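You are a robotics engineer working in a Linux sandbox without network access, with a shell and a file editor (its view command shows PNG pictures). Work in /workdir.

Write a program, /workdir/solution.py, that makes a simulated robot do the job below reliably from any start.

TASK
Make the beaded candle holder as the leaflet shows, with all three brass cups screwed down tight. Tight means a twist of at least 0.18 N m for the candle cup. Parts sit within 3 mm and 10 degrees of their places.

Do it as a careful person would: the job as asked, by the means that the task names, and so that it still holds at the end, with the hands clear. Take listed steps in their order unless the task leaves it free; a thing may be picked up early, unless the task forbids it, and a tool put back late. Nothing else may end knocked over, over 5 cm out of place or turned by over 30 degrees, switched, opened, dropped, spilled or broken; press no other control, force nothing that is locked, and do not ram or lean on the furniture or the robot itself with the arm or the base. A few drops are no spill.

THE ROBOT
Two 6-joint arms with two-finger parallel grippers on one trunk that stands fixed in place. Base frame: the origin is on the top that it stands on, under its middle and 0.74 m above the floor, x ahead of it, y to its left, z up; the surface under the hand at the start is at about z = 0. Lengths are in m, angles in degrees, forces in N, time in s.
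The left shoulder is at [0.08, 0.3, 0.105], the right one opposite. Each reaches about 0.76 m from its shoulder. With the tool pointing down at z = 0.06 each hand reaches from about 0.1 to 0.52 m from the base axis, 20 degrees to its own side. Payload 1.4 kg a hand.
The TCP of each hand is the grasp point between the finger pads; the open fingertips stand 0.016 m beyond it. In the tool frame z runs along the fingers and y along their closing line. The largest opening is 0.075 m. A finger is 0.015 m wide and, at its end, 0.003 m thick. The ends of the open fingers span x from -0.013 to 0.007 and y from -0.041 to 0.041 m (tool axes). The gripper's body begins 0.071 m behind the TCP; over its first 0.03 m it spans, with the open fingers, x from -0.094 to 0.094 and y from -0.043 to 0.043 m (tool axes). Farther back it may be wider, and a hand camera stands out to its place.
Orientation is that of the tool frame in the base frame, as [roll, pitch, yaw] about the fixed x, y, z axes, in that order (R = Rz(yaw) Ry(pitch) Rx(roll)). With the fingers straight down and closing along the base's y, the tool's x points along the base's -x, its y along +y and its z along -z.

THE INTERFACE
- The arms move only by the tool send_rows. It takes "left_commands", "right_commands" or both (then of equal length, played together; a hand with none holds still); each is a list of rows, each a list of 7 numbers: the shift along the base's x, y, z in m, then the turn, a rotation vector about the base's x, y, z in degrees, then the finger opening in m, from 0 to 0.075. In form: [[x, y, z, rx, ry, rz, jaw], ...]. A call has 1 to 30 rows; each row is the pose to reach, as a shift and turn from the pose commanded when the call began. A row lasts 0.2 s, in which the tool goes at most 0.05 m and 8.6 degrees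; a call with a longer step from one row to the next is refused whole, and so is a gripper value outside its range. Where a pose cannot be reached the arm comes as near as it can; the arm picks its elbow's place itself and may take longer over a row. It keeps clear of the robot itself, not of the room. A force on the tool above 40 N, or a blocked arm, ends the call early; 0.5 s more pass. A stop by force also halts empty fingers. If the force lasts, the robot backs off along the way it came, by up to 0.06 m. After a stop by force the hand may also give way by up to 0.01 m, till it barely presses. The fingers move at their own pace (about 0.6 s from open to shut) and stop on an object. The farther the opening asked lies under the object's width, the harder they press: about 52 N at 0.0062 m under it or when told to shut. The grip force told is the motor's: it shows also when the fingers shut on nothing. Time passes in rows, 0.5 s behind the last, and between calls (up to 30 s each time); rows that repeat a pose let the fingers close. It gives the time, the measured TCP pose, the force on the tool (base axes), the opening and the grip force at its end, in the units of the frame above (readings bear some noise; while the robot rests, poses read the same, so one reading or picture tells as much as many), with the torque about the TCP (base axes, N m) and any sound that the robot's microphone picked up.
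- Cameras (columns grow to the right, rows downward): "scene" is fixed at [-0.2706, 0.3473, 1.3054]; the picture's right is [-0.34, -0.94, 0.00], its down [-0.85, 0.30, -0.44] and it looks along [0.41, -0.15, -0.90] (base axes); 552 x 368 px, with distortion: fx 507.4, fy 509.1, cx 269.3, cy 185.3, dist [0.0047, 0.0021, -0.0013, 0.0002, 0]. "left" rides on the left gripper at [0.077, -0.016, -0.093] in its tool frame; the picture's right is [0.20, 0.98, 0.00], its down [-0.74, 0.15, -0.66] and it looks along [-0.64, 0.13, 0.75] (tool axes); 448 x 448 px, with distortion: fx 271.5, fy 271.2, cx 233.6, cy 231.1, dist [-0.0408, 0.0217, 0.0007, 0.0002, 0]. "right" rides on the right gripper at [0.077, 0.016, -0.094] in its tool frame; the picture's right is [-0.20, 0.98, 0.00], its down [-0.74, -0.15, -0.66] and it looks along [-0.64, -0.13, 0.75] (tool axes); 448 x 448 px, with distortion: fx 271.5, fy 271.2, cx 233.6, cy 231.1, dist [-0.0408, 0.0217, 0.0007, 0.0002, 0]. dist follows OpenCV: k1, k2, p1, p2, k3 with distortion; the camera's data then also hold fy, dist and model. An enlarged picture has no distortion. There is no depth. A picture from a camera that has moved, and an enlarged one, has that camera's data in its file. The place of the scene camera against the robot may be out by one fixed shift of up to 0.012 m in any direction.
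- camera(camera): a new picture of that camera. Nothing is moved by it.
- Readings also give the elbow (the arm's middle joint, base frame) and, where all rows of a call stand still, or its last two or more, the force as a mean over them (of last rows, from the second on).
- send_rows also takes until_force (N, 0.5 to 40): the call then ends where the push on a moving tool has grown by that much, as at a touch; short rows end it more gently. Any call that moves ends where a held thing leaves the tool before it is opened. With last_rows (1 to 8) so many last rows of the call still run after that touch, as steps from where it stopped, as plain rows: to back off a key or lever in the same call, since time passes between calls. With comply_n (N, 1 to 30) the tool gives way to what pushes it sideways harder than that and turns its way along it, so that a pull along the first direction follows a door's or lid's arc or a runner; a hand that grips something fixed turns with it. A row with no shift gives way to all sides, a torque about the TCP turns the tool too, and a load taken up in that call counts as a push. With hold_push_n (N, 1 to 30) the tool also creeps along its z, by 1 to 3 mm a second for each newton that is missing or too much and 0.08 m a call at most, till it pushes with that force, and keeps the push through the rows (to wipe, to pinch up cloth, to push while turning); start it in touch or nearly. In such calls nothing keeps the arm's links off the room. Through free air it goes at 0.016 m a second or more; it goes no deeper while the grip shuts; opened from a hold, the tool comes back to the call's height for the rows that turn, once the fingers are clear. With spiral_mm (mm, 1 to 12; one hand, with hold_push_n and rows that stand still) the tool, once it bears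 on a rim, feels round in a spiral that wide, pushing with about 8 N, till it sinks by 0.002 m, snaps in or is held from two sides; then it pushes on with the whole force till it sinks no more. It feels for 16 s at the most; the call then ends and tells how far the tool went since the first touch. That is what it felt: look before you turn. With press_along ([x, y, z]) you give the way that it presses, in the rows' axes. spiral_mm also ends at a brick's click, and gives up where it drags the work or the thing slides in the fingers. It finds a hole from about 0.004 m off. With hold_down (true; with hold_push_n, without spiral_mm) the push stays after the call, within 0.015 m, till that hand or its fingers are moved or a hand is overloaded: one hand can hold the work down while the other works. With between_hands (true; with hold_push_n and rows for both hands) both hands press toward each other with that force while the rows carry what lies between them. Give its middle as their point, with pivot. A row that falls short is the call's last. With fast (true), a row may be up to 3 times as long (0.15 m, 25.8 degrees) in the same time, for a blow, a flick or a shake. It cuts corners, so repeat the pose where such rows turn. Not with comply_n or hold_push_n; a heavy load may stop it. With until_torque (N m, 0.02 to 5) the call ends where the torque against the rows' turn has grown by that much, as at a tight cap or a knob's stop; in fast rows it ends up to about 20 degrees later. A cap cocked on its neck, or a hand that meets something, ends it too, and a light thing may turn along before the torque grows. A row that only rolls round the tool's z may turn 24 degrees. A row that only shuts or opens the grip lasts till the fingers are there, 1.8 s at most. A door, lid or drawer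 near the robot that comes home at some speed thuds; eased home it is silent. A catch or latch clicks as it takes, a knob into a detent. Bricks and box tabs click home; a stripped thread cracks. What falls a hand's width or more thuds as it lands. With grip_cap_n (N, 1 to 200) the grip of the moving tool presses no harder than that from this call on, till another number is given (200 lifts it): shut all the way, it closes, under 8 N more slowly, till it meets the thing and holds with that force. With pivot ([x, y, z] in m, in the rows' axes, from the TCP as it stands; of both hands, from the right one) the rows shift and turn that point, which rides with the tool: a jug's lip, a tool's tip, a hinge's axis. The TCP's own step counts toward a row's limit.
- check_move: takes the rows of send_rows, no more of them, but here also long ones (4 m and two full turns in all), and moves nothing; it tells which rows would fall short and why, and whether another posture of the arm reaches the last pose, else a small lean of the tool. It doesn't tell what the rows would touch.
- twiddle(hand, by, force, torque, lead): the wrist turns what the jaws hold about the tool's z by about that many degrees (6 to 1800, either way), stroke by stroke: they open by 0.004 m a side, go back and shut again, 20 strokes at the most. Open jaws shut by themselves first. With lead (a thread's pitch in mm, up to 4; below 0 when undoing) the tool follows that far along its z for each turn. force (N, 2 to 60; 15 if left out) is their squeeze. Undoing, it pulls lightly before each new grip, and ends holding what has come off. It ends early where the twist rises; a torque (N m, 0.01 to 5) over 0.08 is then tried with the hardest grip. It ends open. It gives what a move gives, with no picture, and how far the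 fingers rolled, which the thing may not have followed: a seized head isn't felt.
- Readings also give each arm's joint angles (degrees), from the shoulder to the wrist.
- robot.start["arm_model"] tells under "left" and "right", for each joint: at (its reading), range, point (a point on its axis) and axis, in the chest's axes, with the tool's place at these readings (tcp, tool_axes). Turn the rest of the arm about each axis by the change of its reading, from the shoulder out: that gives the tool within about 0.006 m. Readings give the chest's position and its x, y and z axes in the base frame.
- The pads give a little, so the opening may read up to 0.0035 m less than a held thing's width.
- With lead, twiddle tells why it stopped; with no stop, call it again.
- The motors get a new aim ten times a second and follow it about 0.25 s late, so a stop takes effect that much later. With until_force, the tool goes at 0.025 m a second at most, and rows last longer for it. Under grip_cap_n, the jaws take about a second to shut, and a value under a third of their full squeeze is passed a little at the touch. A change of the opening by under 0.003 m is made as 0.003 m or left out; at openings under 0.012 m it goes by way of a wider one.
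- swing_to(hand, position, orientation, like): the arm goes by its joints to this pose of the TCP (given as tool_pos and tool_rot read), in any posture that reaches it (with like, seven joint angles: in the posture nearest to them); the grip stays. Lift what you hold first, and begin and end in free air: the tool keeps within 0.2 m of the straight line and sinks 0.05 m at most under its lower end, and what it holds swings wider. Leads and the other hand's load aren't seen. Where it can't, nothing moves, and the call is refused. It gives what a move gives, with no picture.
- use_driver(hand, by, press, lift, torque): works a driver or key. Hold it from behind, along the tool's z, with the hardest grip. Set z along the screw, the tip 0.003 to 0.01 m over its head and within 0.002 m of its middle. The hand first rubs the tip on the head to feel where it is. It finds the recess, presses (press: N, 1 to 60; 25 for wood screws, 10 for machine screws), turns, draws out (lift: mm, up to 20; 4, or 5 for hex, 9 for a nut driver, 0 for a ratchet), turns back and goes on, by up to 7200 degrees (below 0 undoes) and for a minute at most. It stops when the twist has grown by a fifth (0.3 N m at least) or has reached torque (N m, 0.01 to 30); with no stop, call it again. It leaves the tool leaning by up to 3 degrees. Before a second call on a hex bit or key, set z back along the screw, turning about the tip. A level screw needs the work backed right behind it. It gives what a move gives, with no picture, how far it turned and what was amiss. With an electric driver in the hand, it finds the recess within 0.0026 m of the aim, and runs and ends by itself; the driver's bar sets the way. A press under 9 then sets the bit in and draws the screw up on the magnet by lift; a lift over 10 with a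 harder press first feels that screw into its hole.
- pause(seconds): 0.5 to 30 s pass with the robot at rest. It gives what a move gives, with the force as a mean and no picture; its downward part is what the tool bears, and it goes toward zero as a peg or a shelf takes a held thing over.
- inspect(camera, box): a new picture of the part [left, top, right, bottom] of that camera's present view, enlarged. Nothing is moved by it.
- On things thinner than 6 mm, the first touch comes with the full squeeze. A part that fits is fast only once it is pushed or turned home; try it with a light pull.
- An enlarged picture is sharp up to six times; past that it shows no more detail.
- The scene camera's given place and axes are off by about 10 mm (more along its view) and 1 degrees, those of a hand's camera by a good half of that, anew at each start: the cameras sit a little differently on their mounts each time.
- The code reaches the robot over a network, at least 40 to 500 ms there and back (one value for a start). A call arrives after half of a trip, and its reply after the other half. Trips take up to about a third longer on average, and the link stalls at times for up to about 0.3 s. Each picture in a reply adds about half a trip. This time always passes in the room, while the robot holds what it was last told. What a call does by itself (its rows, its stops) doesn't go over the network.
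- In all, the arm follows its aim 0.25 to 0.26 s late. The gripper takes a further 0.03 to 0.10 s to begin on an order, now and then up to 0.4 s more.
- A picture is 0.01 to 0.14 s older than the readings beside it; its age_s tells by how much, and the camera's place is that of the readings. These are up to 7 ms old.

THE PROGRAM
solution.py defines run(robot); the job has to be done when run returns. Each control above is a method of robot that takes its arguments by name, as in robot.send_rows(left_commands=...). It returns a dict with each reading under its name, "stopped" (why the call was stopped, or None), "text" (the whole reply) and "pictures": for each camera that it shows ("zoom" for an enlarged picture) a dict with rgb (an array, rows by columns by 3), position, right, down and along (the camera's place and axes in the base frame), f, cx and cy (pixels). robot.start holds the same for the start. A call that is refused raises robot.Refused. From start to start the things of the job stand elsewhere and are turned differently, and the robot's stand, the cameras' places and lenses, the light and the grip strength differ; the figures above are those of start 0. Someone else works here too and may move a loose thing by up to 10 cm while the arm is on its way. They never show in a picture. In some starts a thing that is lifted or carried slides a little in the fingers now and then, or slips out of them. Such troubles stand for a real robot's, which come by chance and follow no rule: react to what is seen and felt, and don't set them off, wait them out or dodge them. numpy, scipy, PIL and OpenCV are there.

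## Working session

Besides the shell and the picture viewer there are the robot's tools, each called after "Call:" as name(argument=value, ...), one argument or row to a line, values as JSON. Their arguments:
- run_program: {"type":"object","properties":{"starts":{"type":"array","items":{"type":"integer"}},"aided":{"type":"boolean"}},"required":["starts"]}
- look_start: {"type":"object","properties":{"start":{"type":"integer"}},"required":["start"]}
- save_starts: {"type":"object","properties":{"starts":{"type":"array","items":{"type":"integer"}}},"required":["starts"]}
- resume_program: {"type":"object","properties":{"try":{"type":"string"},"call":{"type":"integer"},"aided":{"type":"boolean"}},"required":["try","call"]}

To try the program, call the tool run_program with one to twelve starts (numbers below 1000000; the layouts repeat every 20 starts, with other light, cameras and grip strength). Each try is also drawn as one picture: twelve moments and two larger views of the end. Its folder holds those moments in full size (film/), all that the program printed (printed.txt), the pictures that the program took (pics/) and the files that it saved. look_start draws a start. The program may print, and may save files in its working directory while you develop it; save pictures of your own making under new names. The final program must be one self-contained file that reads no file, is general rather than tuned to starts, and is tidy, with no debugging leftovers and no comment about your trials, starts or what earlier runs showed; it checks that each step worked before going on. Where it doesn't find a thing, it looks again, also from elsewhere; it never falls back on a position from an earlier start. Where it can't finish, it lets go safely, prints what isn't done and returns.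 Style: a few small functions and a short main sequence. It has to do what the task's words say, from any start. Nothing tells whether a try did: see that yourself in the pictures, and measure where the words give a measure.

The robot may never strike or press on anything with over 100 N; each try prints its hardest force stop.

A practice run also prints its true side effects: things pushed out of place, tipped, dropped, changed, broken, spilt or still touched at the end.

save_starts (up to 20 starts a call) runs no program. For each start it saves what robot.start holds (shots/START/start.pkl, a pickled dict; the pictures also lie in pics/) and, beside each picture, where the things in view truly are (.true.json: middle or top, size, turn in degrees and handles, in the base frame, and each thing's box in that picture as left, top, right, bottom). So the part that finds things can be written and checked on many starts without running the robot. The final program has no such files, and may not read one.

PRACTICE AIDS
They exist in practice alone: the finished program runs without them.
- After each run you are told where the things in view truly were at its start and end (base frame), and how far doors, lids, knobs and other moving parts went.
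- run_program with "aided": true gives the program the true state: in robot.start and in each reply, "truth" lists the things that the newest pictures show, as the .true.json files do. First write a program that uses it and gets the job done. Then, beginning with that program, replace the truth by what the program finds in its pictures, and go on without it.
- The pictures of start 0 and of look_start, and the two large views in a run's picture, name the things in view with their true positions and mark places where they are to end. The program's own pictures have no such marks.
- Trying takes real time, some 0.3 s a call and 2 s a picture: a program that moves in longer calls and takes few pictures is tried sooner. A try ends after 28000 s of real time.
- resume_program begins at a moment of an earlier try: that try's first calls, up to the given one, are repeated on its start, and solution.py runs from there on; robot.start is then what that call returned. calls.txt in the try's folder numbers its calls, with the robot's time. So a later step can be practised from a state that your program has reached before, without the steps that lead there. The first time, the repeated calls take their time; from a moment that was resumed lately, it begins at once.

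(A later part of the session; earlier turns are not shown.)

```bash
cd /workdir; cat src/30_bench* src/35_find* src/40_survey*
```

```text
# ---------------------------------------------------------------- the table, and keeping clear of what is on it

SIDE = {"left": 1, "right": -1}
TRAVEL_HEIGHT = 0.24
LEAFLET_HALF, LEAFLET_SLOPE = 0.21, 0.68  # half its width, and how far it leans back for its height


def hand_spheres(arm, opening):
    """Rows of x, y, z and radius that cover the hand and its camera, in the tool frame."""
    rows = [(x, y, -0.075, 0.014) for x in np.linspace(-0.086, -0.002, 6) for y in np.linspace(-0.05, 0.05, 7)]
    rows += [(0.09 - 0.105 * s, -0.018 * SIDE[arm.hand], -0.106 - 0.019 * s, 0.019 - 0.008 * s)
             for s in np.linspace(0, 1, 7)]
    for z in (0.016, 0.01, 0.003, -0.005, -0.016, -0.03, -0.039, -0.048):
        least, thick = (np.interp(-z, -np.array(FINGER)[:, 0], np.array(FINGER)[:, n]) for n in (1, 2))
        rows += [(x, side * (opening / 2 + y), z, 0) for side in (-1, 1) for y in (0, thick)
                 for x in np.linspace(least, FINGER_EDGE, 2 + int((FINGER_EDGE - least) / 0.012))]
    return np.array(rows)


def arm_links(arm, q):
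    """Spheres that cover the base and upper arm at a posture, and the centres of some round forearm and wrist."""
    true = q + arm.error[:6]
    shoulder = arm.base() @ turn(Z * true[0]) @ shift(LINKS[0][0])
    elbow = shoulder @ turn(Y * true[1]) @ shift(LINKS[1][0])
    bend = apply(elbow @ turn(Y * (true[2] - 90)), LINKS[2][0])
    wrist = apply(arm.pose_at(q), [-WRIST_TO_TCP, Z * 0.05 - WRIST_TO_TCP])
    upper = np.vstack([np.linspace([*arm.base()[:3, 3], 0.061], [*apply(arm.base(), Z * 0.1), 0.061], 8),
                       np.linspace([*shoulder[:3, 3], 0.04], [*elbow[:3, 3], 0.04], 12)])
    return upper, np.vstack([np.linspace(elbow[:3, 3], bend, 6), wrist])


class Bench:
    """Both arms, and what is known of the things on the table."""

    def __init__(self, robot):
        self.arms = [Arm(robot, hand) for hand in SHOULDER]
        self.foot = self.board = self.leaflet = None
        self.loose, self.stacks = [], [[], [], []]
        self.tried = []  # the grasps that were tried for the present part
        self.lookouts = itertools.cycle((1, 0.8, 0.9))  # each look round is from other places

    def ground(self, points):
        """Height of the foot, the board or the table under points."""
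        foot, board = (np.asarray(points)[..., :2] @ pose[:2, :2] - pose[:2, 3] @ pose[:2, :2]
                       for pose in (self.foot, self.board))
        return np.where(beyond(foot, FOOT_HALF) < 0, FOOT_TOP, BOARD_TOP * (beyond(board, BOARD_HALF) < 0))

    def stack_top(self, rod):
        return FOOT_TOP + sum(kind.height for kind in self.stacks[rod])

    def stacked(self):
        """The parts on the rods, with their poses on the foot."""
        return [Part(kind, shift([x, y, FOOT_TOP + sum(k.height for k in stack[:n]) + kind.height / 2]))
                for (x, y, _), stack in zip(RODS, self.stacks) for n, kind in enumerate(stack)]

    def posts(self, ignore):
        """Upright cylinders round what stands on the table: x, y, radius and height."""
        rows = [(0, 0, 0.05, 2)] + [(*arm.base()[:2, 3], 0.045, 0.12) for arm in self.arms]
        rows += [(*part.pose[:2, 3], part.kind.bulk, part.pose[2, 3] + part.kind.bulk)
                 for part in self.loose if part not in ignore]
        for rod, tip in enumerate(apply(self.foot, RODS)):
            rows.append((*tip[:2], ROD_RADIUS, tip[2]))
            if rod not in ignore and self.stacks[rod]:
                rows.append((*tip[:2], CUP.radius, self.stack_top(rod)))
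        return np.array(rows)

    def distance(self, points, ignore=()):
        """How far points are at least from what stands on the table, but for some parts or stacks."""
        posts = self.posts(ignore)
        aside = np.linalg.norm(points[:, None, :2] - posts[:, :2], axis=2) - posts[:, 2]
        to_posts = np.maximum(aside, points[:, 2:] - posts[:, 3]).min(1)
        to_foot = beyond(apply(inverse(self.foot), points), [*FOOT_HALF, FOOT_TOP])
        to_plates = beyond(abs(points) - SHOULDER["left"], [0.045, 0.105, 0.025])
        x, y, z = apply(inverse(self.leaflet), points).T
        to_leaflet = np.max([0.8 * (LEAFLET_SLOPE * z - x) - 0.005, abs(y) - LEAFLET_HALF - 0.005, z - 0.27], axis=0)
        x, y, z = (points - self.board[:3, 3]).T
        to_care_kit = np.max([0.8 * (LEAFLET_SLOPE * z - x), y + 0.485, z - 0.27], axis=0)
        return np.min([to_posts, to_foot, to_plates, to_leaflet, to_care_kit], axis=0)

    def in_the_open(self, place):
        """Whether a loose part could lie at a place on the ground."""
        return self.distance(place[None] + Z * 0.008, self.loose)[0] > 0.006 and place[1] > self.board[1, 3] - 0.48

    def clearance(self, arm, q, hand, ignore=()):
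        """The arm's least distances from the things and from the ground, with the given spheres as its hand."""
        upper, forearm = arm_links(arm, q)
        centres = np.vstack([apply(arm.pose_at(q), hand[:, :3]), forearm])
        radii = np.append(hand[:, 3], [0.042] * len(forearm))
        to_own_arm = (np.linalg.norm(centres[:len(hand), None] - upper[:, :3], axis=2) - upper[:, 3]).min(1) - hand[:, 3]
        to_things = np.minimum(self.distance(centres, ignore), SIDE[arm.hand] * centres[:, 1] + 0.24) - radii
        to_ground = np.minimum(centres[:, 2], beyond(apply(inverse(self.board), centres), [*BOARD_HALF, BOARD_TOP]))
        return min(to_things.min(), to_own_arm.min()), (to_ground - radii).min()


def raised(arm, q, reach=0.44):
    """A posture high over the one given, no farther out than reach."""
    out = arm.pose_at(q)[:2, 3] - arm.base()[:2, 3]
    for lean in range(14, 50, 3):
        high = polar(q[0], np.clip(np.linalg.norm(out), 0.2, reach), TRAVEL_HEIGHT, lean)
        if joint_room(high) > 1:
            break
    return np.array([q[0], *high[1:4], q[4] / 2, q[5]])


def free_way(bench, arm, goal):
    """Postures along the simplest way to a pose that keeps well clear of everything."""
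    start, end = arm.joints(), arm.joints_for(goal)
    tip = [*arm.load.pose[:3, 3], arm.load.kind.bulk] if arm.load else [0, 0, 0.012, 0.01]
    hand = np.vstack([hand_spheres(arm, arm.opening()), tip])

    def room(q):
        return min(bench.clearance(arm, q, hand)) if joint_room(q) > -2 else -1

    def level_with(q, other):
        return arm.joints_for(shift(Z * (arm.pose_at(other) - arm.pose_at(q))[2, 3]) @ arm.pose_at(q))

    up, down = raised(arm, start), raised(arm, end)
    near, far = raised(arm, start, 0.2), raised(arm, end, 0.2)
    needed, ways = min(0.025, room(start), room(end)) - 0.003, []
    ahead = np.array([0.7, 1, 1, 1, 1, 0.7])
    for vias in ([], [level_with(end, start)], [level_with(start, end)], [up], [down], [up, down], [near, far],
                 [up, near, far, down], [near * ahead, far * ahead], [up * ahead, down * ahead],
                 [up * ahead, near * ahead, far * ahead, down * ahead]):
        stops = [start, *vias, end]
        if min(map(joint_room, stops)) > -2:
            postures = [q for a, b in zip(stops, stops[1:]) for q in arm.arc(a, b)]
            ways.append((min(needed, *map(room, postures)), -len(vias), postures))
            if ways[-1][0] >= needed:
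                return postures
    if not ways or max(way[0] for way in ways) < 0.005:
        raise Trouble("there is no free way")
    return max(ways, key=lambda way: way[:2])[2]


def travel(bench, arm, goal):
    """Takes a hand through free air to a pose, with the other hand out of the way."""
    for other in bench.arms:
        if other is not arm and gap(other.pose(), other.rest()) > 0.04:
            other.go(free_way(bench, other, other.rest()))
    arm.go(free_way(bench, arm, goal))


# ---------------------------------------------------------------- finding things

GROUND_COLOURS = np.array([[(-0.045, -0.06, 0), (0.07, 0.07, 0.25)], [(-0.2, 0.01, -0.05), (0.1, 0.07, 0.3)]])


def colour_code(view):
    """For each pixel, logarithms of red to green, of green to blue and of its brightness to the table's."""
    red, green, blue = np.moveaxis(np.log(blur(view.rgb, 0.8) + 8), -1, 0)
    light, pixels = (red + green + blue) / 3, view.project(np.insert(PLAN[30:200:8, 80:480:8], 2, 0, axis=-1))
    table = sample(light, pixels)[sample(view.open_sight(), pixels) > 0.99]
    return np.dstack([red - green, green - blue, light - np.median(table if len(table) else light)])


def likeness(view):
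    """For each pixel, how likely it shows each kind of part."""
    colours, code = np.array([kind.colour for kind in KINDS] + list(GROUND_COLOURS)), colour_code(view)
    odds = np.exp(-0.5 * (((code[:, :, None] - colours[:, 0]) / colours[:, 1]) ** 2).sum(-1))
    return np.float32(odds / (odds.sum(-1, keepdims=True) + 0.02))[..., :len(KINDS)]


def spot_leaflet(bench, views):
    """Where the leaflet's white lower edge stands behind the board."""
    def pattern(grid):
        x, y = grid[..., 0], abs(grid[..., 1]) - LEAFLET_HALF
        strip = (x > 0.002) & (x < 0.02)
        return strip & (y < 0), (x > -0.016) & (x < -0.002) & (y < 0), strip & (y > 0.004) & (y < 0.04)

    white = from_above(views, 0.004, lambda view: np.clip(colour_code(view)[..., 2] / 0.2 - 0.5, -1, 1))
    behind = apply(bench.board, X * 0.17)
    score, place = best_place(white, pattern, range(-6, 7, 2), behind, 0.12)
    return level_pose(place if score > 0.3 else [*behind[:2], 0])


def cover(view, mask, points):
    """Clears those pixels of a mask that show the convex body round some points."""
    ahead = points[apply(inverse(view.camera()), points)[:, 2] > 0.02]
    if len(ahead):
        cv2.fillConvexPoly(mask, cv2.convexHull(view.project(ahead).astype(np.int32)), 0)


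def table_sight(bench, view):
    """Mask of the pixels that show neither the hand, nor the leaflet, nor the rods with what is on them."""
    sheet = [(z * LEAFLET_SLOPE - 0.003, y, z) for y in np.linspace(-0.215, 0.215, 12) for z in np.linspace(0, 0.27, 8)]
    mask = view.open_sight(0.004)
    cover(view, mask, apply(bench.leaflet, sheet))
    for rod, tip in enumerate(apply(bench.foot, RODS)):
        cover(view, mask, tip + rings([(0.005, FOOT_TOP - tip[2]), (0.005, 0.002)], 8))
        if bench.stacks[rod]:
            cover(view, mask, tip + rings([(0.023, FOOT_TOP - tip[2]), (0.023, bench.stack_top(rod) - tip[2])], 8))
    return mask


def spot_parts(bench, views):
    """Patches that have the colour and size of a part: their clearness, kind and place, the clearest first."""
    ground, found = bench.ground(PLAN), []
    plan = from_above(views, ground + 0.015, likeness, lambda view: table_sight(bench, view))
    for kind, layer in zip(KINDS, np.moveaxis(plan, -1, 0)):
        layer = blur(layer.copy(), 0.45 * kind.radius / CELL) - blur(layer.copy(), 1.5 * kind.radius / CELL)
        peaks = (layer == cv2.dilate(layer, np.ones((17, 17)))) & (layer > 0.15)
        found += [(layer[i, j], kind, np.array([*PLAN[i, j], ground[i, j]])) for i, j in np.argwhere(peaks)]
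    found = [entry for entry in sorted(found, key=lambda entry: -entry[0]) if bench.in_the_open(entry[2])]
    return [entry for n, entry in enumerate(found)
            if all(np.linalg.norm(entry[2] - other[2]) > 0.022 for other in found[:n])]


# ---------------------------------------------------------------- looking round

# Swing, reach, height and lean of the hand for pictures that cover the table; the last shows a plain stretch.
LOOKOUTS = {"left": [(swing, 0.2, 0.24, 21) for swing in (45, 10, -25, -55)]
            + [(swing, 0.15, 0.165, 3) for swing in (-70, -35, 0, 35, 70)],
            "right": [(swing, 0.2, 0.24, 21) for swing in (10, 40, 65)]
            + [(swing, 0.15, 0.165, 3) for swing in (70, 40, 10)]}
SITE_SPREAD = np.array([0.004, 0.004, 0.003, 0.5, 0.5, 1.5])


def sweep(arm, posture):
    """Moves between postures that are above everything on the table."""
    arm.go(arm.arc(arm.joints(), posture))


def look_from(arm, postures):
    views = []
    for posture in postures:
        sweep(arm, posture)
        views.append(arm.look())
    return views


def lookouts(arm, spread):
    return [polar(swing * spread, *rest) for swing, *rest in LOOKOUTS[arm.hand]]


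def rise(arm):
    """Lifts the hand straight off the table, then draws it in."""
    out = arm.pose()[:3, 3] - arm.base()[:3, 3]
    arm.glide(arm.pose_at(polar(bearing(out), np.clip(np.hypot(*out[:2]) - 0.01, 0.2, 0.38), 0.2, 22)))
    sweep(arm, np.append(bearing(out), REST[arm.hand][1:]))


def postures_facing(arm, spot):
    """Varied postures from which the hand's camera sees a spot on the table."""
    out = spot - SHOULDER[arm.hand]
    for swing, back, height, twist in ((0, 0.09, 0.21, 0), (-32, 0.05, 0.22, 0), (32, 0.05, 0.22, 0),
                                       (15, 0.14, 0.19, -20), (-15, 0.14, 0.19, 20), (0, 0.03, 0.24, 15)):
        reach = np.clip(np.hypot(*out[:2]) - back, 0.17, 0.36)
        place = apply(arm.base() @ turn(Z * np.clip(bearing(out) + swing, -62, 62)), [reach, 0, height])
        heading = bearing(spot - place + unit(out) * 0.1) + twist
        for lean in range(8, 45, 3):
            q = arm.joints_for(shift(place) @ attitude(heading, lean))
            if joint_room(q) > 2 and abs(q[0]) < 68 and SIDE[arm.hand] * place[1] > -0.12:
                yield q
                break


def list_parts(bench, views):
    """Notes the loose parts: of each kind, as many of the clearest patches as are not on the rods yet."""
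    bench.loose, wanted = [], [kind for kind, _ in ORDER]
    for kind in sum(bench.stacks, []):
        wanted.remove(kind)
    for clearness, kind, place in spot_parts(bench, views):
        if kind in wanted and clearness > 0.2:
            wanted.remove(kind)
            bench.loose.append(Part(kind, shift(place + Z * kind.height / 2)))


def survey(bench):
    """Looks all over the table with both hands, calibrates them and notes where everything is."""
    views, tips, foot, spread = [], [], None, next(bench.lookouts)
    for arm in bench.arms:
        arm.error = np.zeros(17)
        rise(arm)
    for arm in bench.arms:
        views += look_from(arm, lookouts(arm, spread))
        tips += fingertip_marks(arm)
        foot = spot_foot(views) if foot is None else foot
        if foot is None:
            raise Trouble("the foot is not to be seen")
        views += look_from(arm, postures_facing(arm, np.array([*foot[:2], FOOT_TOP])))
        sweep(arm, REST[arm.hand])
    bench.foot, bench.board, count, misfit = calibrate(bench.arms, views, tips, foot)
    log("calibrated", len(views), len(tips), count, misfit)
    if count < 1500 or misfit > 0.8:
        raise Trouble("the pictures of the foot do not agree")
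    bench.leaflet = spot_leaflet(bench, views)
    list_parts(bench, views)


def site_marks(bench, sight, pose, reach):
    """Finds, within a reach in pixels, the rods, the parts on them and what these leave to be seen of the foot."""
    view, mask = sight.view, sight.view.open_sight()
    found = [rod_marks(view, pose, reach, [bench.stack_top(rod) for rod in range(len(RODS))])]
    for part in sorted(bench.stacked(), key=lambda part: gap(pose @ part.pose, view.camera())):
        if abs(view.project(apply(pose, part.pose[:3, 3])) - view.middle).max() < view.middle.max() * 1.1:
            seen = inverse(view.tool()) @ pose @ part.pose
            found.append(sight.marks(part.kind, seen, 0.6 * reach / sight.scale(seen)).within(mask))
            found[-1].points = apply(part.pose, found[-1].points)
            cover(view, mask, apply(pose @ part.pose, part.kind.points * 1.15))
    return found + [foot_marks(view, pose, reach).within(mask)]


def fit_site(bench, views, rod):
    """The foot's pose as it appears to one hand near a rod."""
    def moved(values):
        return bench.foot @ shift(middle + values[:3]) @ turn(values[3:]) @ shift(-middle)

    def misfit(values):
        pose, cameras = moved(values), {view: view.camera() for view in views}
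        return np.concatenate([found.misfit(pose, cameras[found.view]) for found in marks])

    values, middle, sights = np.zeros(6), RODS[rod] * [1, 1, 0.5], [Sight(view) for view in views]
    for tolerance, reach in ((8, 14), (4, 7), (2, 3), (1.5, 2.5)):
        marks = [found for sight in sights for found in site_marks(bench, sight, moved(values), reach)]
        values = robust_fit(misfit, np.zeros(6), SITE_SPREAD, tolerance, begin=values, steps=3)
    log("  site", values[:3] * 1e3, values[3:], len(misfit(values)), (abs(misfit(values)) < 0.7).sum(), np.median(abs(misfit(values))), site=(marks, moved(values)))
    if (abs(misfit(values)) < 0.7).sum() < 25 * len(views):
        raise Trouble("the foot is not where it was")
    return moved(values)


def look_round(bench):
    """Looks all over the table again and notes where the foot is now. Returns the pictures."""
    views, facing, spread = [], [], next(bench.lookouts)
    for arm in bench.arms:
        travel(bench, arm, arm.rest())
        views += look_from(arm, lookouts(arm, spread))
        facing += look_from(arm, list(postures_facing(arm, bench.foot[:3, 3] + Z * FOOT_TOP))[:3])
        sweep(arm, REST[arm.hand])
    place = spot_foot(views + facing, bearing(bench.foot[:3, 0]) + np.arange(-24, 25, 3))
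    if place is None:
        raise Trouble("the foot is not to be seen")
    log("  foot", bench.foot[:3, 3] * 1e3, bearing(bench.foot[:3, 0]), place * [1e3, 1e3, 1])
    bench.foot = level_pose(place)
    site = fit_site(bench, facing, MIDDLE)
    bench.foot = level_pose([*site[:2, 3], bearing(site[:3, 0])])
    log("  foot", bench.foot[:3, 3] * 1e3, bearing(bench.foot[:3, 0]))
    return views + facing
```

```bash
cd /workdir; cat src/50_plan* src/60_handle*
```

```text
# ---------------------------------------------------------------- choosing grasps

HOVER, OVER_TIP, JAW_ROOM = 0.05, 0.006, 0.014
ROD_LEANS = (25, 30, 35, 40, 20)  # of the fingers to a part's axis, for putting it on a rod
DETOUR_LEANS = (15, 0, 30, -10, -20, 40, -30, 50, -40, 60, -50, 70, -60, 80, -70)
GROUND_LEANS = (-20, 38)  # the least and the most with which the hand can stand a part down
TWISTS = np.arange(-60, 61, 10)


def merit(bench, arm, poses, hand, ignore=()):
    """1 where the arm has ample room at all these poses, 0 or less where it has too little."""
    postures = [arm.joints_for(pose) for pose in poses]
    worst = min(1, (min(map(joint_room, postures)) - 1) / 8)
    for q in postures:
        if worst > 0:
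            to_things, to_ground = bench.clearance(arm, q, hand, ignore)
            worst = min(worst, (to_things - 0.002) / 0.012, (to_ground + 0.0005) / 0.0015)
    return worst


def best_of(choices):
    """The choice whose first entry is highest, or None where that is not above zero."""
    return max((choice for choice in choices if choice and choice[0] > 0), key=lambda choice: choice[0], default=None)


def outward(arm, point):
    """Bearing of a point from the arm's base."""
    return bearing(point - arm.base()[:3, 3])


def twist_of(arm, pose):
    """How far the hand is turned from pointing away from the arm's base."""
    return angle_between(np.cross(pose[:3, 1], Z), (pose - arm.base())[:3, 3] * [1, 1, 0])


def lean_of(load):
    """The fingers' lean to the axis of a held part."""
    return np.degrees(np.arctan2(-load.pose[0, 2], -load.pose[2, 2]))


def alike(a, b, distance=0.02):
    return gap(a, b) < distance and np.linalg.norm(rotation_vector(a @ inverse(b))) < 25


def square_grasps(part, lean):
    """The opening and the tool's poses for gripping a part across its axis, the fingers at a lean to it."""
    ends = [part.pose] + [part.pose @ turn(X * 180)] * (part.kind is not CUP)
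    return part.kind.grip_width + JAW_ROOM, [end @ turn(Z * heading) @ part.kind.grip(lean)
                                             for end in ends for heading in range(0, 360, 10)]


def rough_grasps(part, lean):
    """The same for gripping it as if it were a ball."""
    return 2 * part.kind.bulk + 0.01, [shift(part.pose[:3, 3]) @ attitude(heading, lean) @ shift(Z * -back)
                                       for back in (0.008, 0.0115) for heading in range(0, 360, 10)]


class Grasp:
    def __init__(self, arm, jaw, pose):
        self.arm, self.jaw, self.pose = arm, jaw, pose


def best_grasp(bench, part, arm, jaw, poses):
    """The merit of the best of some grasps of a part, and that grasp."""
    def ease_of(pose):
        ease = 1 - twist_of(arm, pose) / 300 - abs(pose[2, 1]) - abs(pose[:3, 1] @ part.pose[:3, 2]) / 2
        return ease * 0.6 ** sum(alike(pose, old) for old in bench.tried)

    hand, best = hand_spheres(arm, jaw), (0, None)
    poses = [pose for pose in poses if abs(pose[2, 1]) < 0.26 and pose[2, 2] < -0.6]
    for pose in sorted(poses, key=ease_of, reverse=True):
        if ease_of(pose) > best[0]:
            room = merit(bench, arm, [pose, shift(Z * 0.02) @ pose, shift(Z * HOVER) @ pose], hand, [part])
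            best = best_of([best, (room * ease_of(pose), Grasp(arm, jaw, pose))]) or best
    return best


def on_rod(foot, rod, height, heading, back=0):
    """Pose of a part whose middle is at a height over a rod's tip, or drawn back from there."""
    return foot @ shift(RODS[rod] + Z * height) @ turn(Z * heading) @ shift(X * -back)


def seat_height(bench, rod, kind):
    """Height over a rod's tip of the middle of the next part in its place."""
    return bench.stack_top(rod) + kind.height / 2 - RODS[rod, 2]


def waiting(foot, rod, kind, heading):
    """Pose of a part that is held a little before and above a rod, where the camera sees both."""
    return on_rod(foot, rod, kind.height / 2 + 0.02, heading, 0.03) @ turn(Y * -8)


def best_headings(bench, arm, rod, load):
    """The merit, and the least and greatest heading, for putting a held part on a rod. A cup needs a wide range."""
    kind, hand, grip = load.kind, hand_spheres(arm, load.kind.grip_width + JAW_ROOM), inverse(load.pose)
    headings = outward(arm, apply(bench.foot, RODS[rod])) + TWISTS
    low = max(seat_height(bench, rod, kind), -0.025)
    rooms = [merit(bench, arm, [on_rod(bench.foot, rod, height, heading) @ grip
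                                for height in (kind.height / 2 + OVER_TIP + 0.005, low)], hand, [rod]) for heading in headings]
    choices = []
    for first, last in itertools.combinations_with_replacement(range(len(headings)), 2):
        if (kind is CUP) == (last > first) and (first + last) % 2 == 0:
            ease = min(rooms[first:last + 1]) * (1 - abs(TWISTS[first] + TWISTS[last]) / 600)
            choices.append((ease * ((last - first) / 12 if kind is CUP else 1), headings[first], headings[last]))
    for ease, first, last in sorted(choices, reverse=True):
        if ease > 0 and merit(bench, arm, [waiting(bench.foot, rod, kind, (first + last) / 2) @ grip], hand) > 0.1:
            return ease, first, last
    return 0, None, None


def rod_options(bench, kind, rod):
    """The arms and leans with which a kind of part can be put on a rod: merit, arm, lean, the best first."""
    options = [(best_headings(bench, arm, rod, Part(kind, inverse(kind.grip(lean))))[0] * (1 - abs(lean - 26) / 100),
                arm, lean) for arm in bench.arms for lean in ROD_LEANS]
    options.sort(key=lambda option: -option[0])
    if options[0][0] <= 0:
        raise Trouble("the rod is out of reach")
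    return [option for option in options if option[0] > 0.4 * options[0][0]]


def direct_plan(bench, part, options):
    """The merit of the best grasp from which a part can go straight to its rod, and that grasp; or None."""
    best = None
    for ease, arm, lean in options:
        if not best or ease > best[0]:
            room, grasp = best_grasp(bench, part, arm, *square_grasps(part, lean))
            best = best_of([best, (ease * room * (room > 0.2), grasp)])
    return best


def detour_plan(bench, part):
    """The same for a grasp from which it can be stood down somewhere else."""
    best = None
    for (grasps, worth), lean, arm in itertools.product(((square_grasps, 1), (rough_grasps, 0.2)), DETOUR_LEANS, bench.arms):
        ease = worth * (1 - abs(lean - 15) / 400 - abs(lean - np.clip(lean, *GROUND_LEANS)) / 70)
        if not best or ease > best[0]:
            room, grasp = best_grasp(bench, part, arm, *grasps(part, lean))
            best = best_of([best, (ease * room, grasp)])
    return best


def free_spots(bench, near):
    """Level places with nothing round them, those nearest to a point first."""
    spots = np.insert(PLAN[50:220:10, 90:450:10].reshape(-1, 2), 2, 0, axis=1)
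    spots[:, 2] = bench.ground(spots)
    level = np.all([bench.ground(spots + aside) == spots[:, 2] for aside in rings([(0.028, 0)], 8)], axis=0)
    spots = spots[level & (bench.distance(spots + Z * 0.01) > 0.04)]
    return spots[np.linalg.norm(spots - near, axis=1).argsort()]


def standing_plan(bench, arm, options):
    """The tool's pose for standing the held part down, if possible where it can be taken straight to its rod."""
    kind, lean = arm.load.kind, np.clip(lean_of(arm.load), *GROUND_LEANS)
    hand, choices = hand_spheres(arm, arm.opening() + JAW_ROOM), []
    for spot in free_spots(bench, arm.pose()[:3, 3]):
        for twist in (0, 30, -30, 60, -60):
            pose = attitude(outward(arm, spot) + twist, lean)
            pose[:3, 3] = spot - [*(pose @ arm.load.pose)[:2, 3], apply(pose, arm.load.points())[:, 2].min()]
            if merit(bench, arm, [shift(Z * 0.004) @ pose, shift(Z * HOVER) @ pose], hand) > 0.7:
                onward = direct_plan(bench, Part(kind, shift(spot + Z * kind.height / 2)), options)
                choices.append((0.01 + (onward[0] / options[0][0] if onward else 0), pose))
                break
        if choices and (choices[-1][0] > 0.7 or not options):
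            break
    if not choices:
        raise Trouble("there is no free spot within reach")
    return best_of(choices)[1]


# ---------------------------------------------------------------- picking up and standing down

GRIP_FORCE = 32
EMPTY = 0.011  # fingers that shut farther than this hold no part
CLEAR_SHARE = 0.6  # of a part's edges must show for it to count as seen
FREE_SPREAD = np.array([0.005, 0.005, 0.005, 15, 15])


def find_part(arm, kind, point, span, turns):
    """Takes a close look at a point. Returns the pose of a part of that kind there, or None."""
    tool = arm.pose()
    sight = Sight(arm.close_up(apply(inverse(tool), point), 2 * (kind.bulk + span) + 0.012))
    pose, share = sight.search(kind, [inverse(tool) @ shift(point) @ way for way in turns], span, FREE_SPREAD)
    log("  find", kind.name, (apply(tool, pose[:3, 3]) - point) * 1e3, tilt_of(tool @ pose), share, show=(sight, kind, pose))
    return tool @ pose if share > CLEAR_SHARE else None


def locate(bench, arm, part):
    """Updates a loose part's pose from close by. Returns how much too high this arm places it."""
    pose = find_part(arm, part.kind, part.pose[:3, 3], 0.016, all_turns(part.kind))
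    if pose is not None:
        points = Part(part.kind, pose).points()
        too_high = (points[:, 2] - bench.ground(points)).min()
        if abs(too_high) < 0.02:
            too_high = np.clip(too_high, -0.002, 0.006)
            part.pose = shift(Z * -too_high) @ pose
            return too_high
    raise Trouble(f"the {part.kind.name} is not where it was")


def check_grip(arm):
    if not EMPTY < arm.opening() < 2 * arm.load.kind.bulk + 0.003:
        raise Trouble(f"the {arm.load.kind.name} is not in the fingers")


def held_across(arm):
    return abs(arm.opening() + 0.002 - arm.load.kind.grip_width) < 0.005


def look_at_load(arm):
    """Measures how the held part sits in the fingers."""
    check_grip(arm)
    kind, before = arm.load.kind, arm.load.pose
    sight = Sight(arm.close_up(before[:3, 3], 2 * kind.bulk + 0.025))
    guesses = [before @ turn([x, y, 0]) for x in (0, -12, 12) for y in (0, -12, 12, -24, 24)]
    pose, share = sight.search(kind, guesses, 0.009, np.array([0.002, 0.002, 0.002, 10, 10]))
    if share < CLEAR_SHARE:
        pose, share = sight.search(kind, [before @ way for way in all_turns(kind)], 0.012, FREE_SPREAD)
    log("  load", pose[:3, 3] * 1e3, (pose - before)[:3, 3] * 1e3, angle_between(pose[:3, 2], before[:3, 2]), share,
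        arm.opening(), show=(sight, kind, pose))
    if share < CLEAR_SHARE:
        raise Trouble(f"the {kind.name} is not clearly seen in the fingers")
    if kind is not CUP and pose[:3, 2] @ [-0.3, 0, -1] < 0:
        pose = pose @ turn(X * 180)
    arm.load = Part(kind, pose @ turn(Z * (bearing(pose[1, :3]) - 90)))


def let_go(arm):
    arm.set_jaw(min(max(arm.opening(), arm.load.kind.grip_width) + JAW_ROOM, WIDE))
    arm.load = None


def grasp_plan(bench, part, options):
    """The best grasp for picking a part up, or None."""
    plan = direct_plan(bench, part, options) or detour_plan(bench, part)
    return plan and plan[1]


def hover(bench, part, grasp):
    """Brings the open hand over a grasp and looks at the part. Returns how much too high this arm places it."""
    grasp.arm.set_jaw(grasp.jaw)
    travel(bench, grasp.arm, shift(Z * HOVER) @ grasp.pose)
    return locate(bench, grasp.arm, part)


def pick_up(bench, part, options):
    """Goes over a part, looks, and lifts it with the best grasp. Returns the arm."""
    first = grasp_plan(bench, part, options) or grasp_plan(bench, Part(part.kind, shift(Z * 0.05) @ part.pose), options)
    grasp = first
    try:
        if first:
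            too_high = hover(bench, part, first)
            grasp = grasp_plan(bench, part, options)
        if not grasp:
            raise Trouble(f"the {part.kind.name} cannot be grasped")
        if (grasp.arm, grasp.jaw) != (first.arm, first.jaw) or not alike(first.pose, grasp.pose):
            before, too_high = part.pose, hover(bench, part, grasp)
            grasp.pose = shift((part.pose - before)[:3, 3]) @ grasp.pose
        log("pick", part.kind.name, grasp.arm.hand, part.pose[:3, 3] * 1e3, grasp.jaw * 1e3, too_high * 1e3, np.degrees(np.arccos(-grasp.pose[2, 2])), twist_of(grasp.arm, grasp.pose))
        take(bench, grasp.arm, part, grasp.pose, too_high)
        return grasp.arm
    finally:
        bench.tried += [(grasp or first).pose] if first else []


def take(bench, arm, part, grasp, too_high):
    held, grasp = inverse(grasp) @ part.pose, shift(Z * too_high) @ grasp
    arm.glide(shift(Z * 0.03) @ grasp)
    arm.settle(shift(Z * 0.03) @ grasp, 0.0015)
    arm.glide(shift(Z * 0.003) @ grasp, 0.007)
    if (arm.pose() - grasp)[2, 3] > 0.01:
        raise Trouble("something is in the way of the fingers")
    arm.settle(shift(Z * 0.003) @ grasp, 0.001, 2)
    arm.lower(grasp)
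    arm.set_jaw(0, GRIP_FORCE)
    bench.loose.remove(part)
    arm.load = Part(part.kind, held)
    check_grip(arm)
    arm.lift(HOVER)
    look_at_load(arm)


def stand_down(bench, arm, options):
    """Stands the held part on a free spot, as nearly upright as the grasp allows."""
    pose, kind = standing_plan(bench, arm, options), arm.load.kind
    travel(bench, arm, shift(Z * HOVER) @ pose)
    check_grip(arm)
    arm.glide(shift(Z * 0.012) @ pose, 0.008)
    arm.settle(shift(Z * 0.012) @ pose, 0.001, 2)
    arm.lower(shift(Z * 0.0015) @ pose)
    place = (arm.pose() @ arm.load.pose)[:3, 3]
    log("stand", place * 1e3, tilt_of(arm.pose() @ arm.load.pose))
    let_go(arm)
    arm.lift(HOVER)
    bench.loose.append(Part(kind, shift([*place[:2], bench.ground(place) + kind.height / 2])))
    return bench.loose[-1]


def fetch(bench, kind, rod):
    """Gets a part of a kind into a hand that can put it on a rod, by way of the table if need be."""
    options = rod_options(bench, kind, rod)
    parts = [part for part in bench.loose if part.kind is kind]
    if not parts:
        raise Trouble(f"no {kind.name} is to be seen")
    part = max(parts, key=lambda part: (direct_plan(bench, part, options) or [0])[0]
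               - gap(part.pose, bench.foot @ shift(RODS[rod] * 5)) / 2)
    for _ in range(4):
        arm = pick_up(bench, part, options)
        if fit_for_rod(bench, arm, rod):
            return arm
        part = stand_down(bench, arm, options)
    raise Trouble(f"no good grasp of the {kind.name} was found")


def fit_for_rod(bench, arm, rod):
    """Whether the held part can go on a rod as it sits in the fingers."""
    return held_across(arm) and 10 < lean_of(arm.load) < 48 and abs(arm.load.pose[1, 2]) < 0.3 \
        and best_headings(bench, arm, rod, arm.load)[0] > 0.08
```

```bash
cd /workdir; cat src/70_assemble* src/80_main*; cat dev/wrap.py dev/log.py
```

```text
# ---------------------------------------------------------------- putting parts on the rods

# Aims ahead of a rod and beside it, try after try. The soft arm gives way outward as it pushes down.
AIMS = np.array([(-0.7, 0), (-2.7, 0), (1.3, 0), (-4.5, 0), (-1, 2), (-1, -2), (3, 0)]) / 1000


def stand_by(bench, arm, rod, load):
    """Brings the hand before a rod. Returns its heading and a picture from there."""
    ease, least, most = best_headings(bench, arm, rod, load)
    if ease <= 0:
        raise Trouble("the rod is out of reach")
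    travel(bench, arm, waiting(bench.foot, rod, load.kind, (least + most) / 2) @ inverse(load.pose))
    return (least + most) / 2, arm.look()


def hole_at(arm, site, rod):
    """Where the lower end of the held part's hole is, from a rod's tip."""
    return apply(inverse(site) @ arm.pose() @ arm.load.pose, Z * -arm.load.kind.height / 2) - RODS[rod]


def align(bench, arm, rod, heading, view, aside):
    """Brings the held part just over a rod's tip. Returns the foot's pose as seen from there."""
    def goal(site, over):
        return on_rod(site, rod, arm.load.kind.height / 2 + over, heading) @ shift([*aside, 0]) @ inverse(arm.load.pose)

    first = fit_site(bench, [view], rod)
    arm.glide(goal(first, OVER_TIP + 0.004), 0.008)
    arm.settle(goal(first, OVER_TIP), 0.001, 2)
    site = fit_site(bench, [view, arm.look()], rod)
    look_at_load(arm)
    log("  est", *[hole_at(arm, s, rod) * 1e3 for s in (bench.foot, first, site, site)], heading, truth=(arm, rod))
    arm.settle(goal(site, 0.0045), 0.0006, 4)
    log("  aligned", hole_at(arm, site, rod) * 1e3, truth=(arm, rod))
    return site


def push_on(arm, site, rod, depth, enough):
    """Lowers the held part's hole to a depth under a rod's tip. Where it is held up, it is pushed on in small
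    circles, for its chamfer to find the tip. Then the push is eased."""
    pressed = 0
    for radius in (0, 0.002):
        start, way = arm.pose(), depth + hole_at(arm, site, rod)[2]
        if way > depth - enough - 0.001:
            turns = np.linspace(0, 4 * np.pi, 17 if radius else 8)[1:]
            path = [[radius * (np.cos(a) - 1), radius * np.sin(a), -way * a / turns[-1]] for a in turns] + [Z * -way]
            ahead = turn(Z * (bearing(start[:3, 1]) - 90))
            arm.play([arm.joints_for(shift(apply(ahead, step)) @ start) for step in path], until_force=25)
            pressed += way - (start - arm.pose())[2, 3]
            log("  push", hole_at(arm, site, rod) * 1e3, pressed * 1e3, arm.force(), truth=(arm, rod))
    if pressed > 0.005:
        arm.lift(pressed - 0.004)


def put_on(bench, arm, rod):
    """Sets the held part's hole onto a rod. Returns the foot's pose as seen from there."""
    depth, enough = (0.008, 0.003) if arm.load.kind is CUP else (0.01, 0.0055)
    for aside in AIMS:
        heading, view = stand_by(bench, arm, rod, arm.load)
        look_at_load(arm)
        if not fit_for_rod(bench, arm, rod):
            break
        site = align(bench, arm, rod, heading, view, aside)
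        upright = arm.load.pose[:3, 2]
        push_on(arm, site, rod, depth, enough)
        look_at_load(arm)
        hole = hole_at(arm, site, rod)
        log("  bottom", hole * 1e3, truth=(arm, rod))
        if hole[2] < -enough and np.hypot(*hole[:2]) < 0.005 and angle_between(upright, arm.load.pose[:3, 2]) < 14:
            return site
        arm.lift(0.03)
        look_at_load(arm)
    raise Trouble(f"the {arm.load.kind.name} does not go onto the rod")


def slide_down(bench, arm, rod):
    """Takes a bead that is on a rod as far down as the hand can go."""
    kind, start, drop = arm.load.kind, arm.pose(), 0
    to_seat = (start @ arm.load.pose)[2, 3] - bench.stack_top(rod) - kind.height / 2 - 0.003
    hand = hand_spheres(arm, kind.grip_width + JAW_ROOM)
    for further in np.linspace(0, max(to_seat, 0), 25):
        if merit(bench, arm, [shift(Z * -further) @ start], hand, [rod]) < 0.15:
            break
        drop = further
    log("  slide", drop * 1e3, to_seat * 1e3)
    arm.lower(shift(Z * -drop) @ start, 0.004)


def find_on_rod(bench, kind, rod):
    """Looks for a part on top of a rod's stack, from up to three sides.
    Returns the arm, its lean, the foot's pose and the part's height over the tip, or None."""
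    options = rod_options(bench, kind, rod)
    _, arm, lean = min(options, key=lambda option: gap(option[1].pose(), bench.foot) // 0.35)
    arm.set_jaw(0.06)
    heading, view = stand_by(bench, arm, rod, Part(kind, inverse(kind.grip(lean))))
    for aside in (0, 25, -25):
        if aside:
            travel(bench, arm, waiting(bench.foot, rod, kind, heading + aside) @ turn(Y * -5) @ kind.grip(lean))
            view = arm.look()
        site = fit_site(bench, [view], rod)
        seat = on_rod(site, rod, seat_height(bench, rod, kind), heading)
        pose = find_part(arm, kind, seat[:3, 3], 0.008, [np.eye(4)])
        if pose is not None and np.hypot(*(pose - seat)[:2, 3]) < 0.006 and -0.005 < (pose - seat)[2, 3] < 0.008:
            log("SEEN", kind.name, rod, (pose - seat)[:3, 3] * 1e3)
            return arm, lean, site, (pose - seat)[2, 3]


# ---------------------------------------------------------------- screwing

CUP_CAUGHT, CUP_SEATED = 0.013, 0.009  # heights of a cup's middle over the tip at the thread's two ends
TURN_FORCE, TIGHTENING_FORCES = 24, (55, 65, 75)
SEATED_TORQUE, TIGHT_TORQUE = 0.13, 0.28


class Strokes:
    """A hand that turns the cup on a rod clockwise, from its first to its last heading and again."""

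    def __init__(self, bench, arm, rod, site):
        self.arm, self.rod, self.site, self.turned = arm, rod, site, 0
        _, self.last, self.first = best_headings(bench, arm, rod, arm.load)
        if self.first is None:
            raise Trouble("there is no room to turn the cup")

    def heading(self):
        return self.last + (bearing((self.arm.pose() @ self.arm.load.pose)[:3, 1]) - self.last + 30) % 360 - 120

    def pose(self, heading):
        height = max(CUP_CAUGHT - self.turned / 360e3, CUP_SEATED)
        return on_rod(self.site, self.rod, height, heading) @ inverse(self.arm.load.pose)

    def swing(self, end, **options):
        start = self.heading()
        headings = [*np.linspace(start, end, int(abs(end - start) / 6) + 2)[1:], end]
        return self.arm.play([self.arm.joints_for(self.pose(heading)) for heading in headings], **options)

    def go_back(self):
        self.arm.set_jaw(CUP.grip_width + 0.01)
        self.swing(self.first)
        self.arm.settle(self.pose(self.first), 0.001, 2)

    def regrip(self, force):
        self.go_back()
        self.arm.set_jaw(0, force)
        if not held_across(self.arm):
            raise Trouble("the cup is not between the fingers")

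    def stroke(self):
        """Tells whether the stroke met resistance."""
        start, stopped = self.heading(), self.swing(self.last, until_torque=SEATED_TORQUE)
        self.turned += start - self.heading()
        log("  stroke", self.turned, np.array(self.arm.reply[self.arm.hand + "_moment"]) * 100, self.arm.force(), self.arm.opening(), (self.arm.pose() - self.pose(self.heading()))[:3, 3] * 1e3, (stopped or "")[:50], truth=(self.arm, self.rod))
        return bool(stopped)

    def twists(self, steps, friction=np.inf):
        """Turns on in small steps, at most till the cup is tight. Gives the twist read after each."""
        found = []
        while len(found) < steps and not tight(found, friction):
            axis = shift((self.arm.pose() @ self.arm.load.pose)[:3, 3])
            self.arm.glide(axis @ turn(Z * -3.5) @ inverse(axis) @ self.arm.pose())
            found.append(self.arm.reply[self.arm.hand + "_moment"][2])
            log("   step", found[-1], self.heading(), self.arm.force(), self.arm.opening(), truth=(self.arm, self.rod))
        log("  twists", friction, np.array(found) * 100, truth=(self.arm, self.rod))
        return found


def tight(twists, friction):
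    return len(twists) > 2 and np.mean(twists[-3:]) - friction > TIGHT_TORQUE \
        or len(twists) > 0 and twists[-1] - friction > TIGHT_TORQUE + 0.15


def screw_down(bench, arm, rod, site):
    """Turns the held cup down its thread and tightens it."""
    strokes, forces = Strokes(bench, arm, rod, site), list(TIGHTENING_FORCES)
    seated = strokes.stroke()
    strokes.go_back()
    friction = np.median(strokes.twists(7))
    for _ in range(50):
        if seated or strokes.turned > 1700:
            strokes.regrip(forces[0])
            twists = strokes.twists(15, friction)
            if tight(twists, friction):
                return
            seated = np.mean(twists[-6:]) - friction > SEATED_TORQUE
            forces = forces[1:] if seated else forces
        if not forces or strokes.turned > 2400:
            break
        if not seated:
            strokes.regrip(TURN_FORCE)
            seated = strokes.stroke()
    raise Trouble("the cup does not get tight")


def grip_on_rod(arm, lean, site, rod, height):
    """Takes hold again of a cup that is on a rod at a height over its place."""
    grasp = on_rod(site, rod, CUP_SEATED + height, bearing(arm.pose()[:3, 1]) - 90) @ CUP.grip(lean)
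    arm.glide(shift(Z * 0.03) @ grasp, 0.008)
    arm.glide(grasp, 0.005)
    arm.settle(grasp, 0.001)
    arm.set_jaw(0, TURN_FORCE)
    arm.load = Part(CUP, inverse(CUP.grip(lean)))


# ---------------------------------------------------------------- the job

ATTEMPTS = 10
MISHAPS = (Trouble, np.linalg.LinAlgError)


def clear_hands(bench):
    """Lifts the hands out of the work and stands down what they still hold."""
    for arm in bench.arms:
        arm.lift(np.clip(0.21 - arm.pose()[2, 3], 0, 0.05))
        if arm.load and arm.opening() < EMPTY:
            let_go(arm)
        if arm.load:
            stand_down(bench, arm, [])


def finish(bench, arm, rod, site):
    """Takes a held part that is on a rod to its place. Whatever happens, the hand lets go and withdraws."""
    start = arm.pose()
    try:
        if arm.load.kind is CUP:
            screw_down(bench, arm, rod, site)
        else:
            slide_down(bench, arm, rod)
    finally:
        let_go(arm)
        arm.lift((start - arm.pose())[2, 3] + 0.028)


def add_part(bench, kind, rod, after_trouble):
    """Gets a part to its place and looks whether it is there. After trouble it begins by taking stock."""
    there = None
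    if after_trouble:
        clear_hands(bench)
        list_parts(bench, look_round(bench))
        there = find_on_rod(bench, kind, rod)
    else:
        log("STEP", kind.name, rod, state=bench)
        bench.tried = []
    if not there:
        arm = fetch(bench, kind, rod)
        finish(bench, arm, rod, put_on(bench, arm, rod))
    elif kind is CUP:
        arm, lean, site, height = there
        grip_on_rod(arm, lean, site, rod, height)
        finish(bench, arm, rod, site)
    there = find_on_rod(bench, kind, rod)
    if not there or there[-1] > 0.004:
        raise Trouble(f"the {kind.name} is not in its place")
    bench.stacks[rod].append(kind)


def park(bench):
    clear_hands(bench)
    for arm in bench.arms:
        travel(bench, arm, arm.rest())


def persist(step, attempts):
    """Repeats a step till it works, telling it whether it has failed before. Tells whether it worked."""
    for count in range(attempts):
        try:
            step(count > 0)
            return True
        except MISHAPS as trouble:
            print("Trouble:", trouble)
    return False


def run(robot):
    bench, to_do = Bench(robot), list(ORDER)
    if persist(lambda again: survey(bench), 3):
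        while to_do and persist(lambda again: add_part(bench, *to_do[0], again), ATTEMPTS):
            to_do.pop(0)
        if not persist(lambda again: park(bench), 3):
            print("Not done: drawing the hands back")
    for kind, rod in to_do:
        print(f"Not done: the {kind.name} on the {('short', 'middle', 'long')[rod]} rod")


# ======== development only
import pickle, os, time
np.set_printoptions(precision=4, suppress=True, linewidth=170)
class Counted:
    def __init__(s, robot, n=0): s.r, s.n, s.start, s.Refused, s.truth, s.last = robot, n, robot.start, robot.Refused, robot.start.get('truth'), robot.start
    def __getattr__(s, name):
        def call(**k):
            s.n += 1
            r = getattr(s.r, name)(**k)
            if r.get('truth'): s.truth = r['truth']
            s.last = r
            return r
        return call
def dump_views(views, name='views.pkl'):
    pickle.dump([dict(v.__dict__, arm=v.arm.hand, error=v.arm.error, rgb=v.rgb.astype('u1')) for v in views], open(name, 'wb'))


_R = None; _T = {}
def _fmt(x):
    if isinstance(x, np.ndarray): return '[' + ' '.join('%.1f' % v for v in x.ravel()) + ']'
    if isinstance(x, (float, np.floating)): return '%.4f' % x if abs(x) < .1 else '%.2f' % x
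    return str(x)
_LOG = open('log.txt', 'w')
def log(*a, show=None, site=None, truth=None, state=None, short=None):
    a = list(a)
    if short is not None:
        a = [l[:200] for l in short.split('\n') if 'short' in l or 'reach' in l or 'sound' in l or 'heard' in l]
        if not a: return
    if state is not None: save_state(state)
    if show:
        s, k, p = show; im = np.ascontiguousarray(s.view.rgb.astype('u1'))
        for u in s.pixels(p, s.edges(k, p)[0]):
            if abs(u).max() < 3e3: cv2.circle(im, (int(u[0] * 16), int(u[1] * 16)), 16, (255, 0, 0), -1, cv2.LINE_AA, 4)
        cv2.imwrite(f'fit_{_R.n:04d}.jpg', im[..., ::-1])
        pickle.dump((dict(s.view.__dict__, arm=s.view.arm.hand, error=s.view.arm.error, load=None, rgb=cv2.imencode('.png', s.view.rgb.astype('u1'))[1]), k.name, p), open(f'fit_{_R.n:04d}.pkl', 'wb'))
    if site:
        marks, p = site; v = marks[-1].view; im = np.ascontiguousarray(v.rgb.astype('u1'))
        for m in marks:
            if m.view is v:
                for u, e in zip(m.pixels, m.misfit(p, v.camera())):
                    cv2.circle(im, (int(u[0] * 16), int(u[1] * 16)), 16, (255, 0, 0) if abs(e) > 1.2 else (0, 0, 255), -1, cv2.LINE_AA, 4)
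        cv2.imwrite(f'site_{_R.n:04d}.jpg', im[..., ::-1])
    if truth and _R.truth:
        arm, rod = truth
        for t in _R.truth:
            if t['name'] == 'slate foot': _T['foot'] = t
        L = [t for t in _R.truth if arm.load and t['name'] == arm.load.kind.name]
        if L and 'foot' in _T:
            f = _T['foot']; tip = apply(level_pose([*f['centre'][:2], f['yaw'] + 90]), RODS[rod])
            t = min(L, key=lambda t: np.linalg.norm(t['centre'] - tip))
            a += ['TRUE', (t['centre'] - tip - Z * arm.load.kind.height / 2) * 1e3, t['tilt'], t['yaw'], 'foot', np.array([*f['centre'][:2], f['yaw']]) * [1e3, 1e3, 1]]
    print(_R.n, *map(_fmt, a), file=_LOG, flush=True)
_print = print
def print(*a, **k):
    if 'file' not in k: log('PRINT', *a)
    _print(*a, **k)
def save_state(bench, extra=None):
    d = dict(bench.__dict__, arms=[{k: v for k, v in a.__dict__.items() if k not in ('robot', 'reply', 'wide_view')} for a in bench.arms])
    d['wide'] = [dict(a.wide_view.__dict__, arm=None, rgb=np.zeros((448, 1))) for a in bench.arms]
    d['loose'] = [dict(p.__dict__, kind=p.kind.name) for p in bench.loose]
    d['lookouts'] = None
    d['stacks'] = [[k.name for k in s] for s in bench.stacks]
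    pickle.dump((d, extra), open(f'state_{_R.n}.pkl', 'wb'))
def load_state(run, n):
    d, extra = pickle.load(open(f'/workdir/runs/{run}/state_{n}.pkl', 'rb'))
    bench = Bench.__new__(Bench); K = {k.name: k for k in KINDS}
    bench.__dict__.update(d); bench.arms = []
    for e, w in zip(d['arms'], d['wide']):
        a = Arm.__new__(Arm); a.__dict__.update(e, robot=_R, reply=_R.r.pause(seconds=.5))
        a.wide_view = View.__new__(View); a.wide_view.__dict__.update(w, arm=a); bench.arms.append(a)
    _R.n += 2; bench.lookouts = itertools.cycle((0.8, 0.9, 1))
    bench.stacks = [[K[k] for k in s] for s in d['stacks']]
    bench.loose = [Part(K[p['kind']], p['pose']) for p in d['loose']]
    return bench
_run = run
def run(robot):
    global _R, Bench, survey, ORDER
    _R = Counted(robot)
    if robot.start['time_s'] > 1:
        name, n = open('/workdir/dev/resume.txt').read().split()
        _R.n = int(n); b = load_state(name, int(n)); _add = add_part; done = [sum(map(len, b.stacks))]
        def add(bench, kind, rod, again):
            if done[0] > 0: done[0] -= 1
            else: _add(bench, kind, rod, again)
        globals().update(add_part=add, Bench=lambda r: b, survey=lambda b: None)
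    _run(_R)
    log('END', _R.last.get('time_s'))
```

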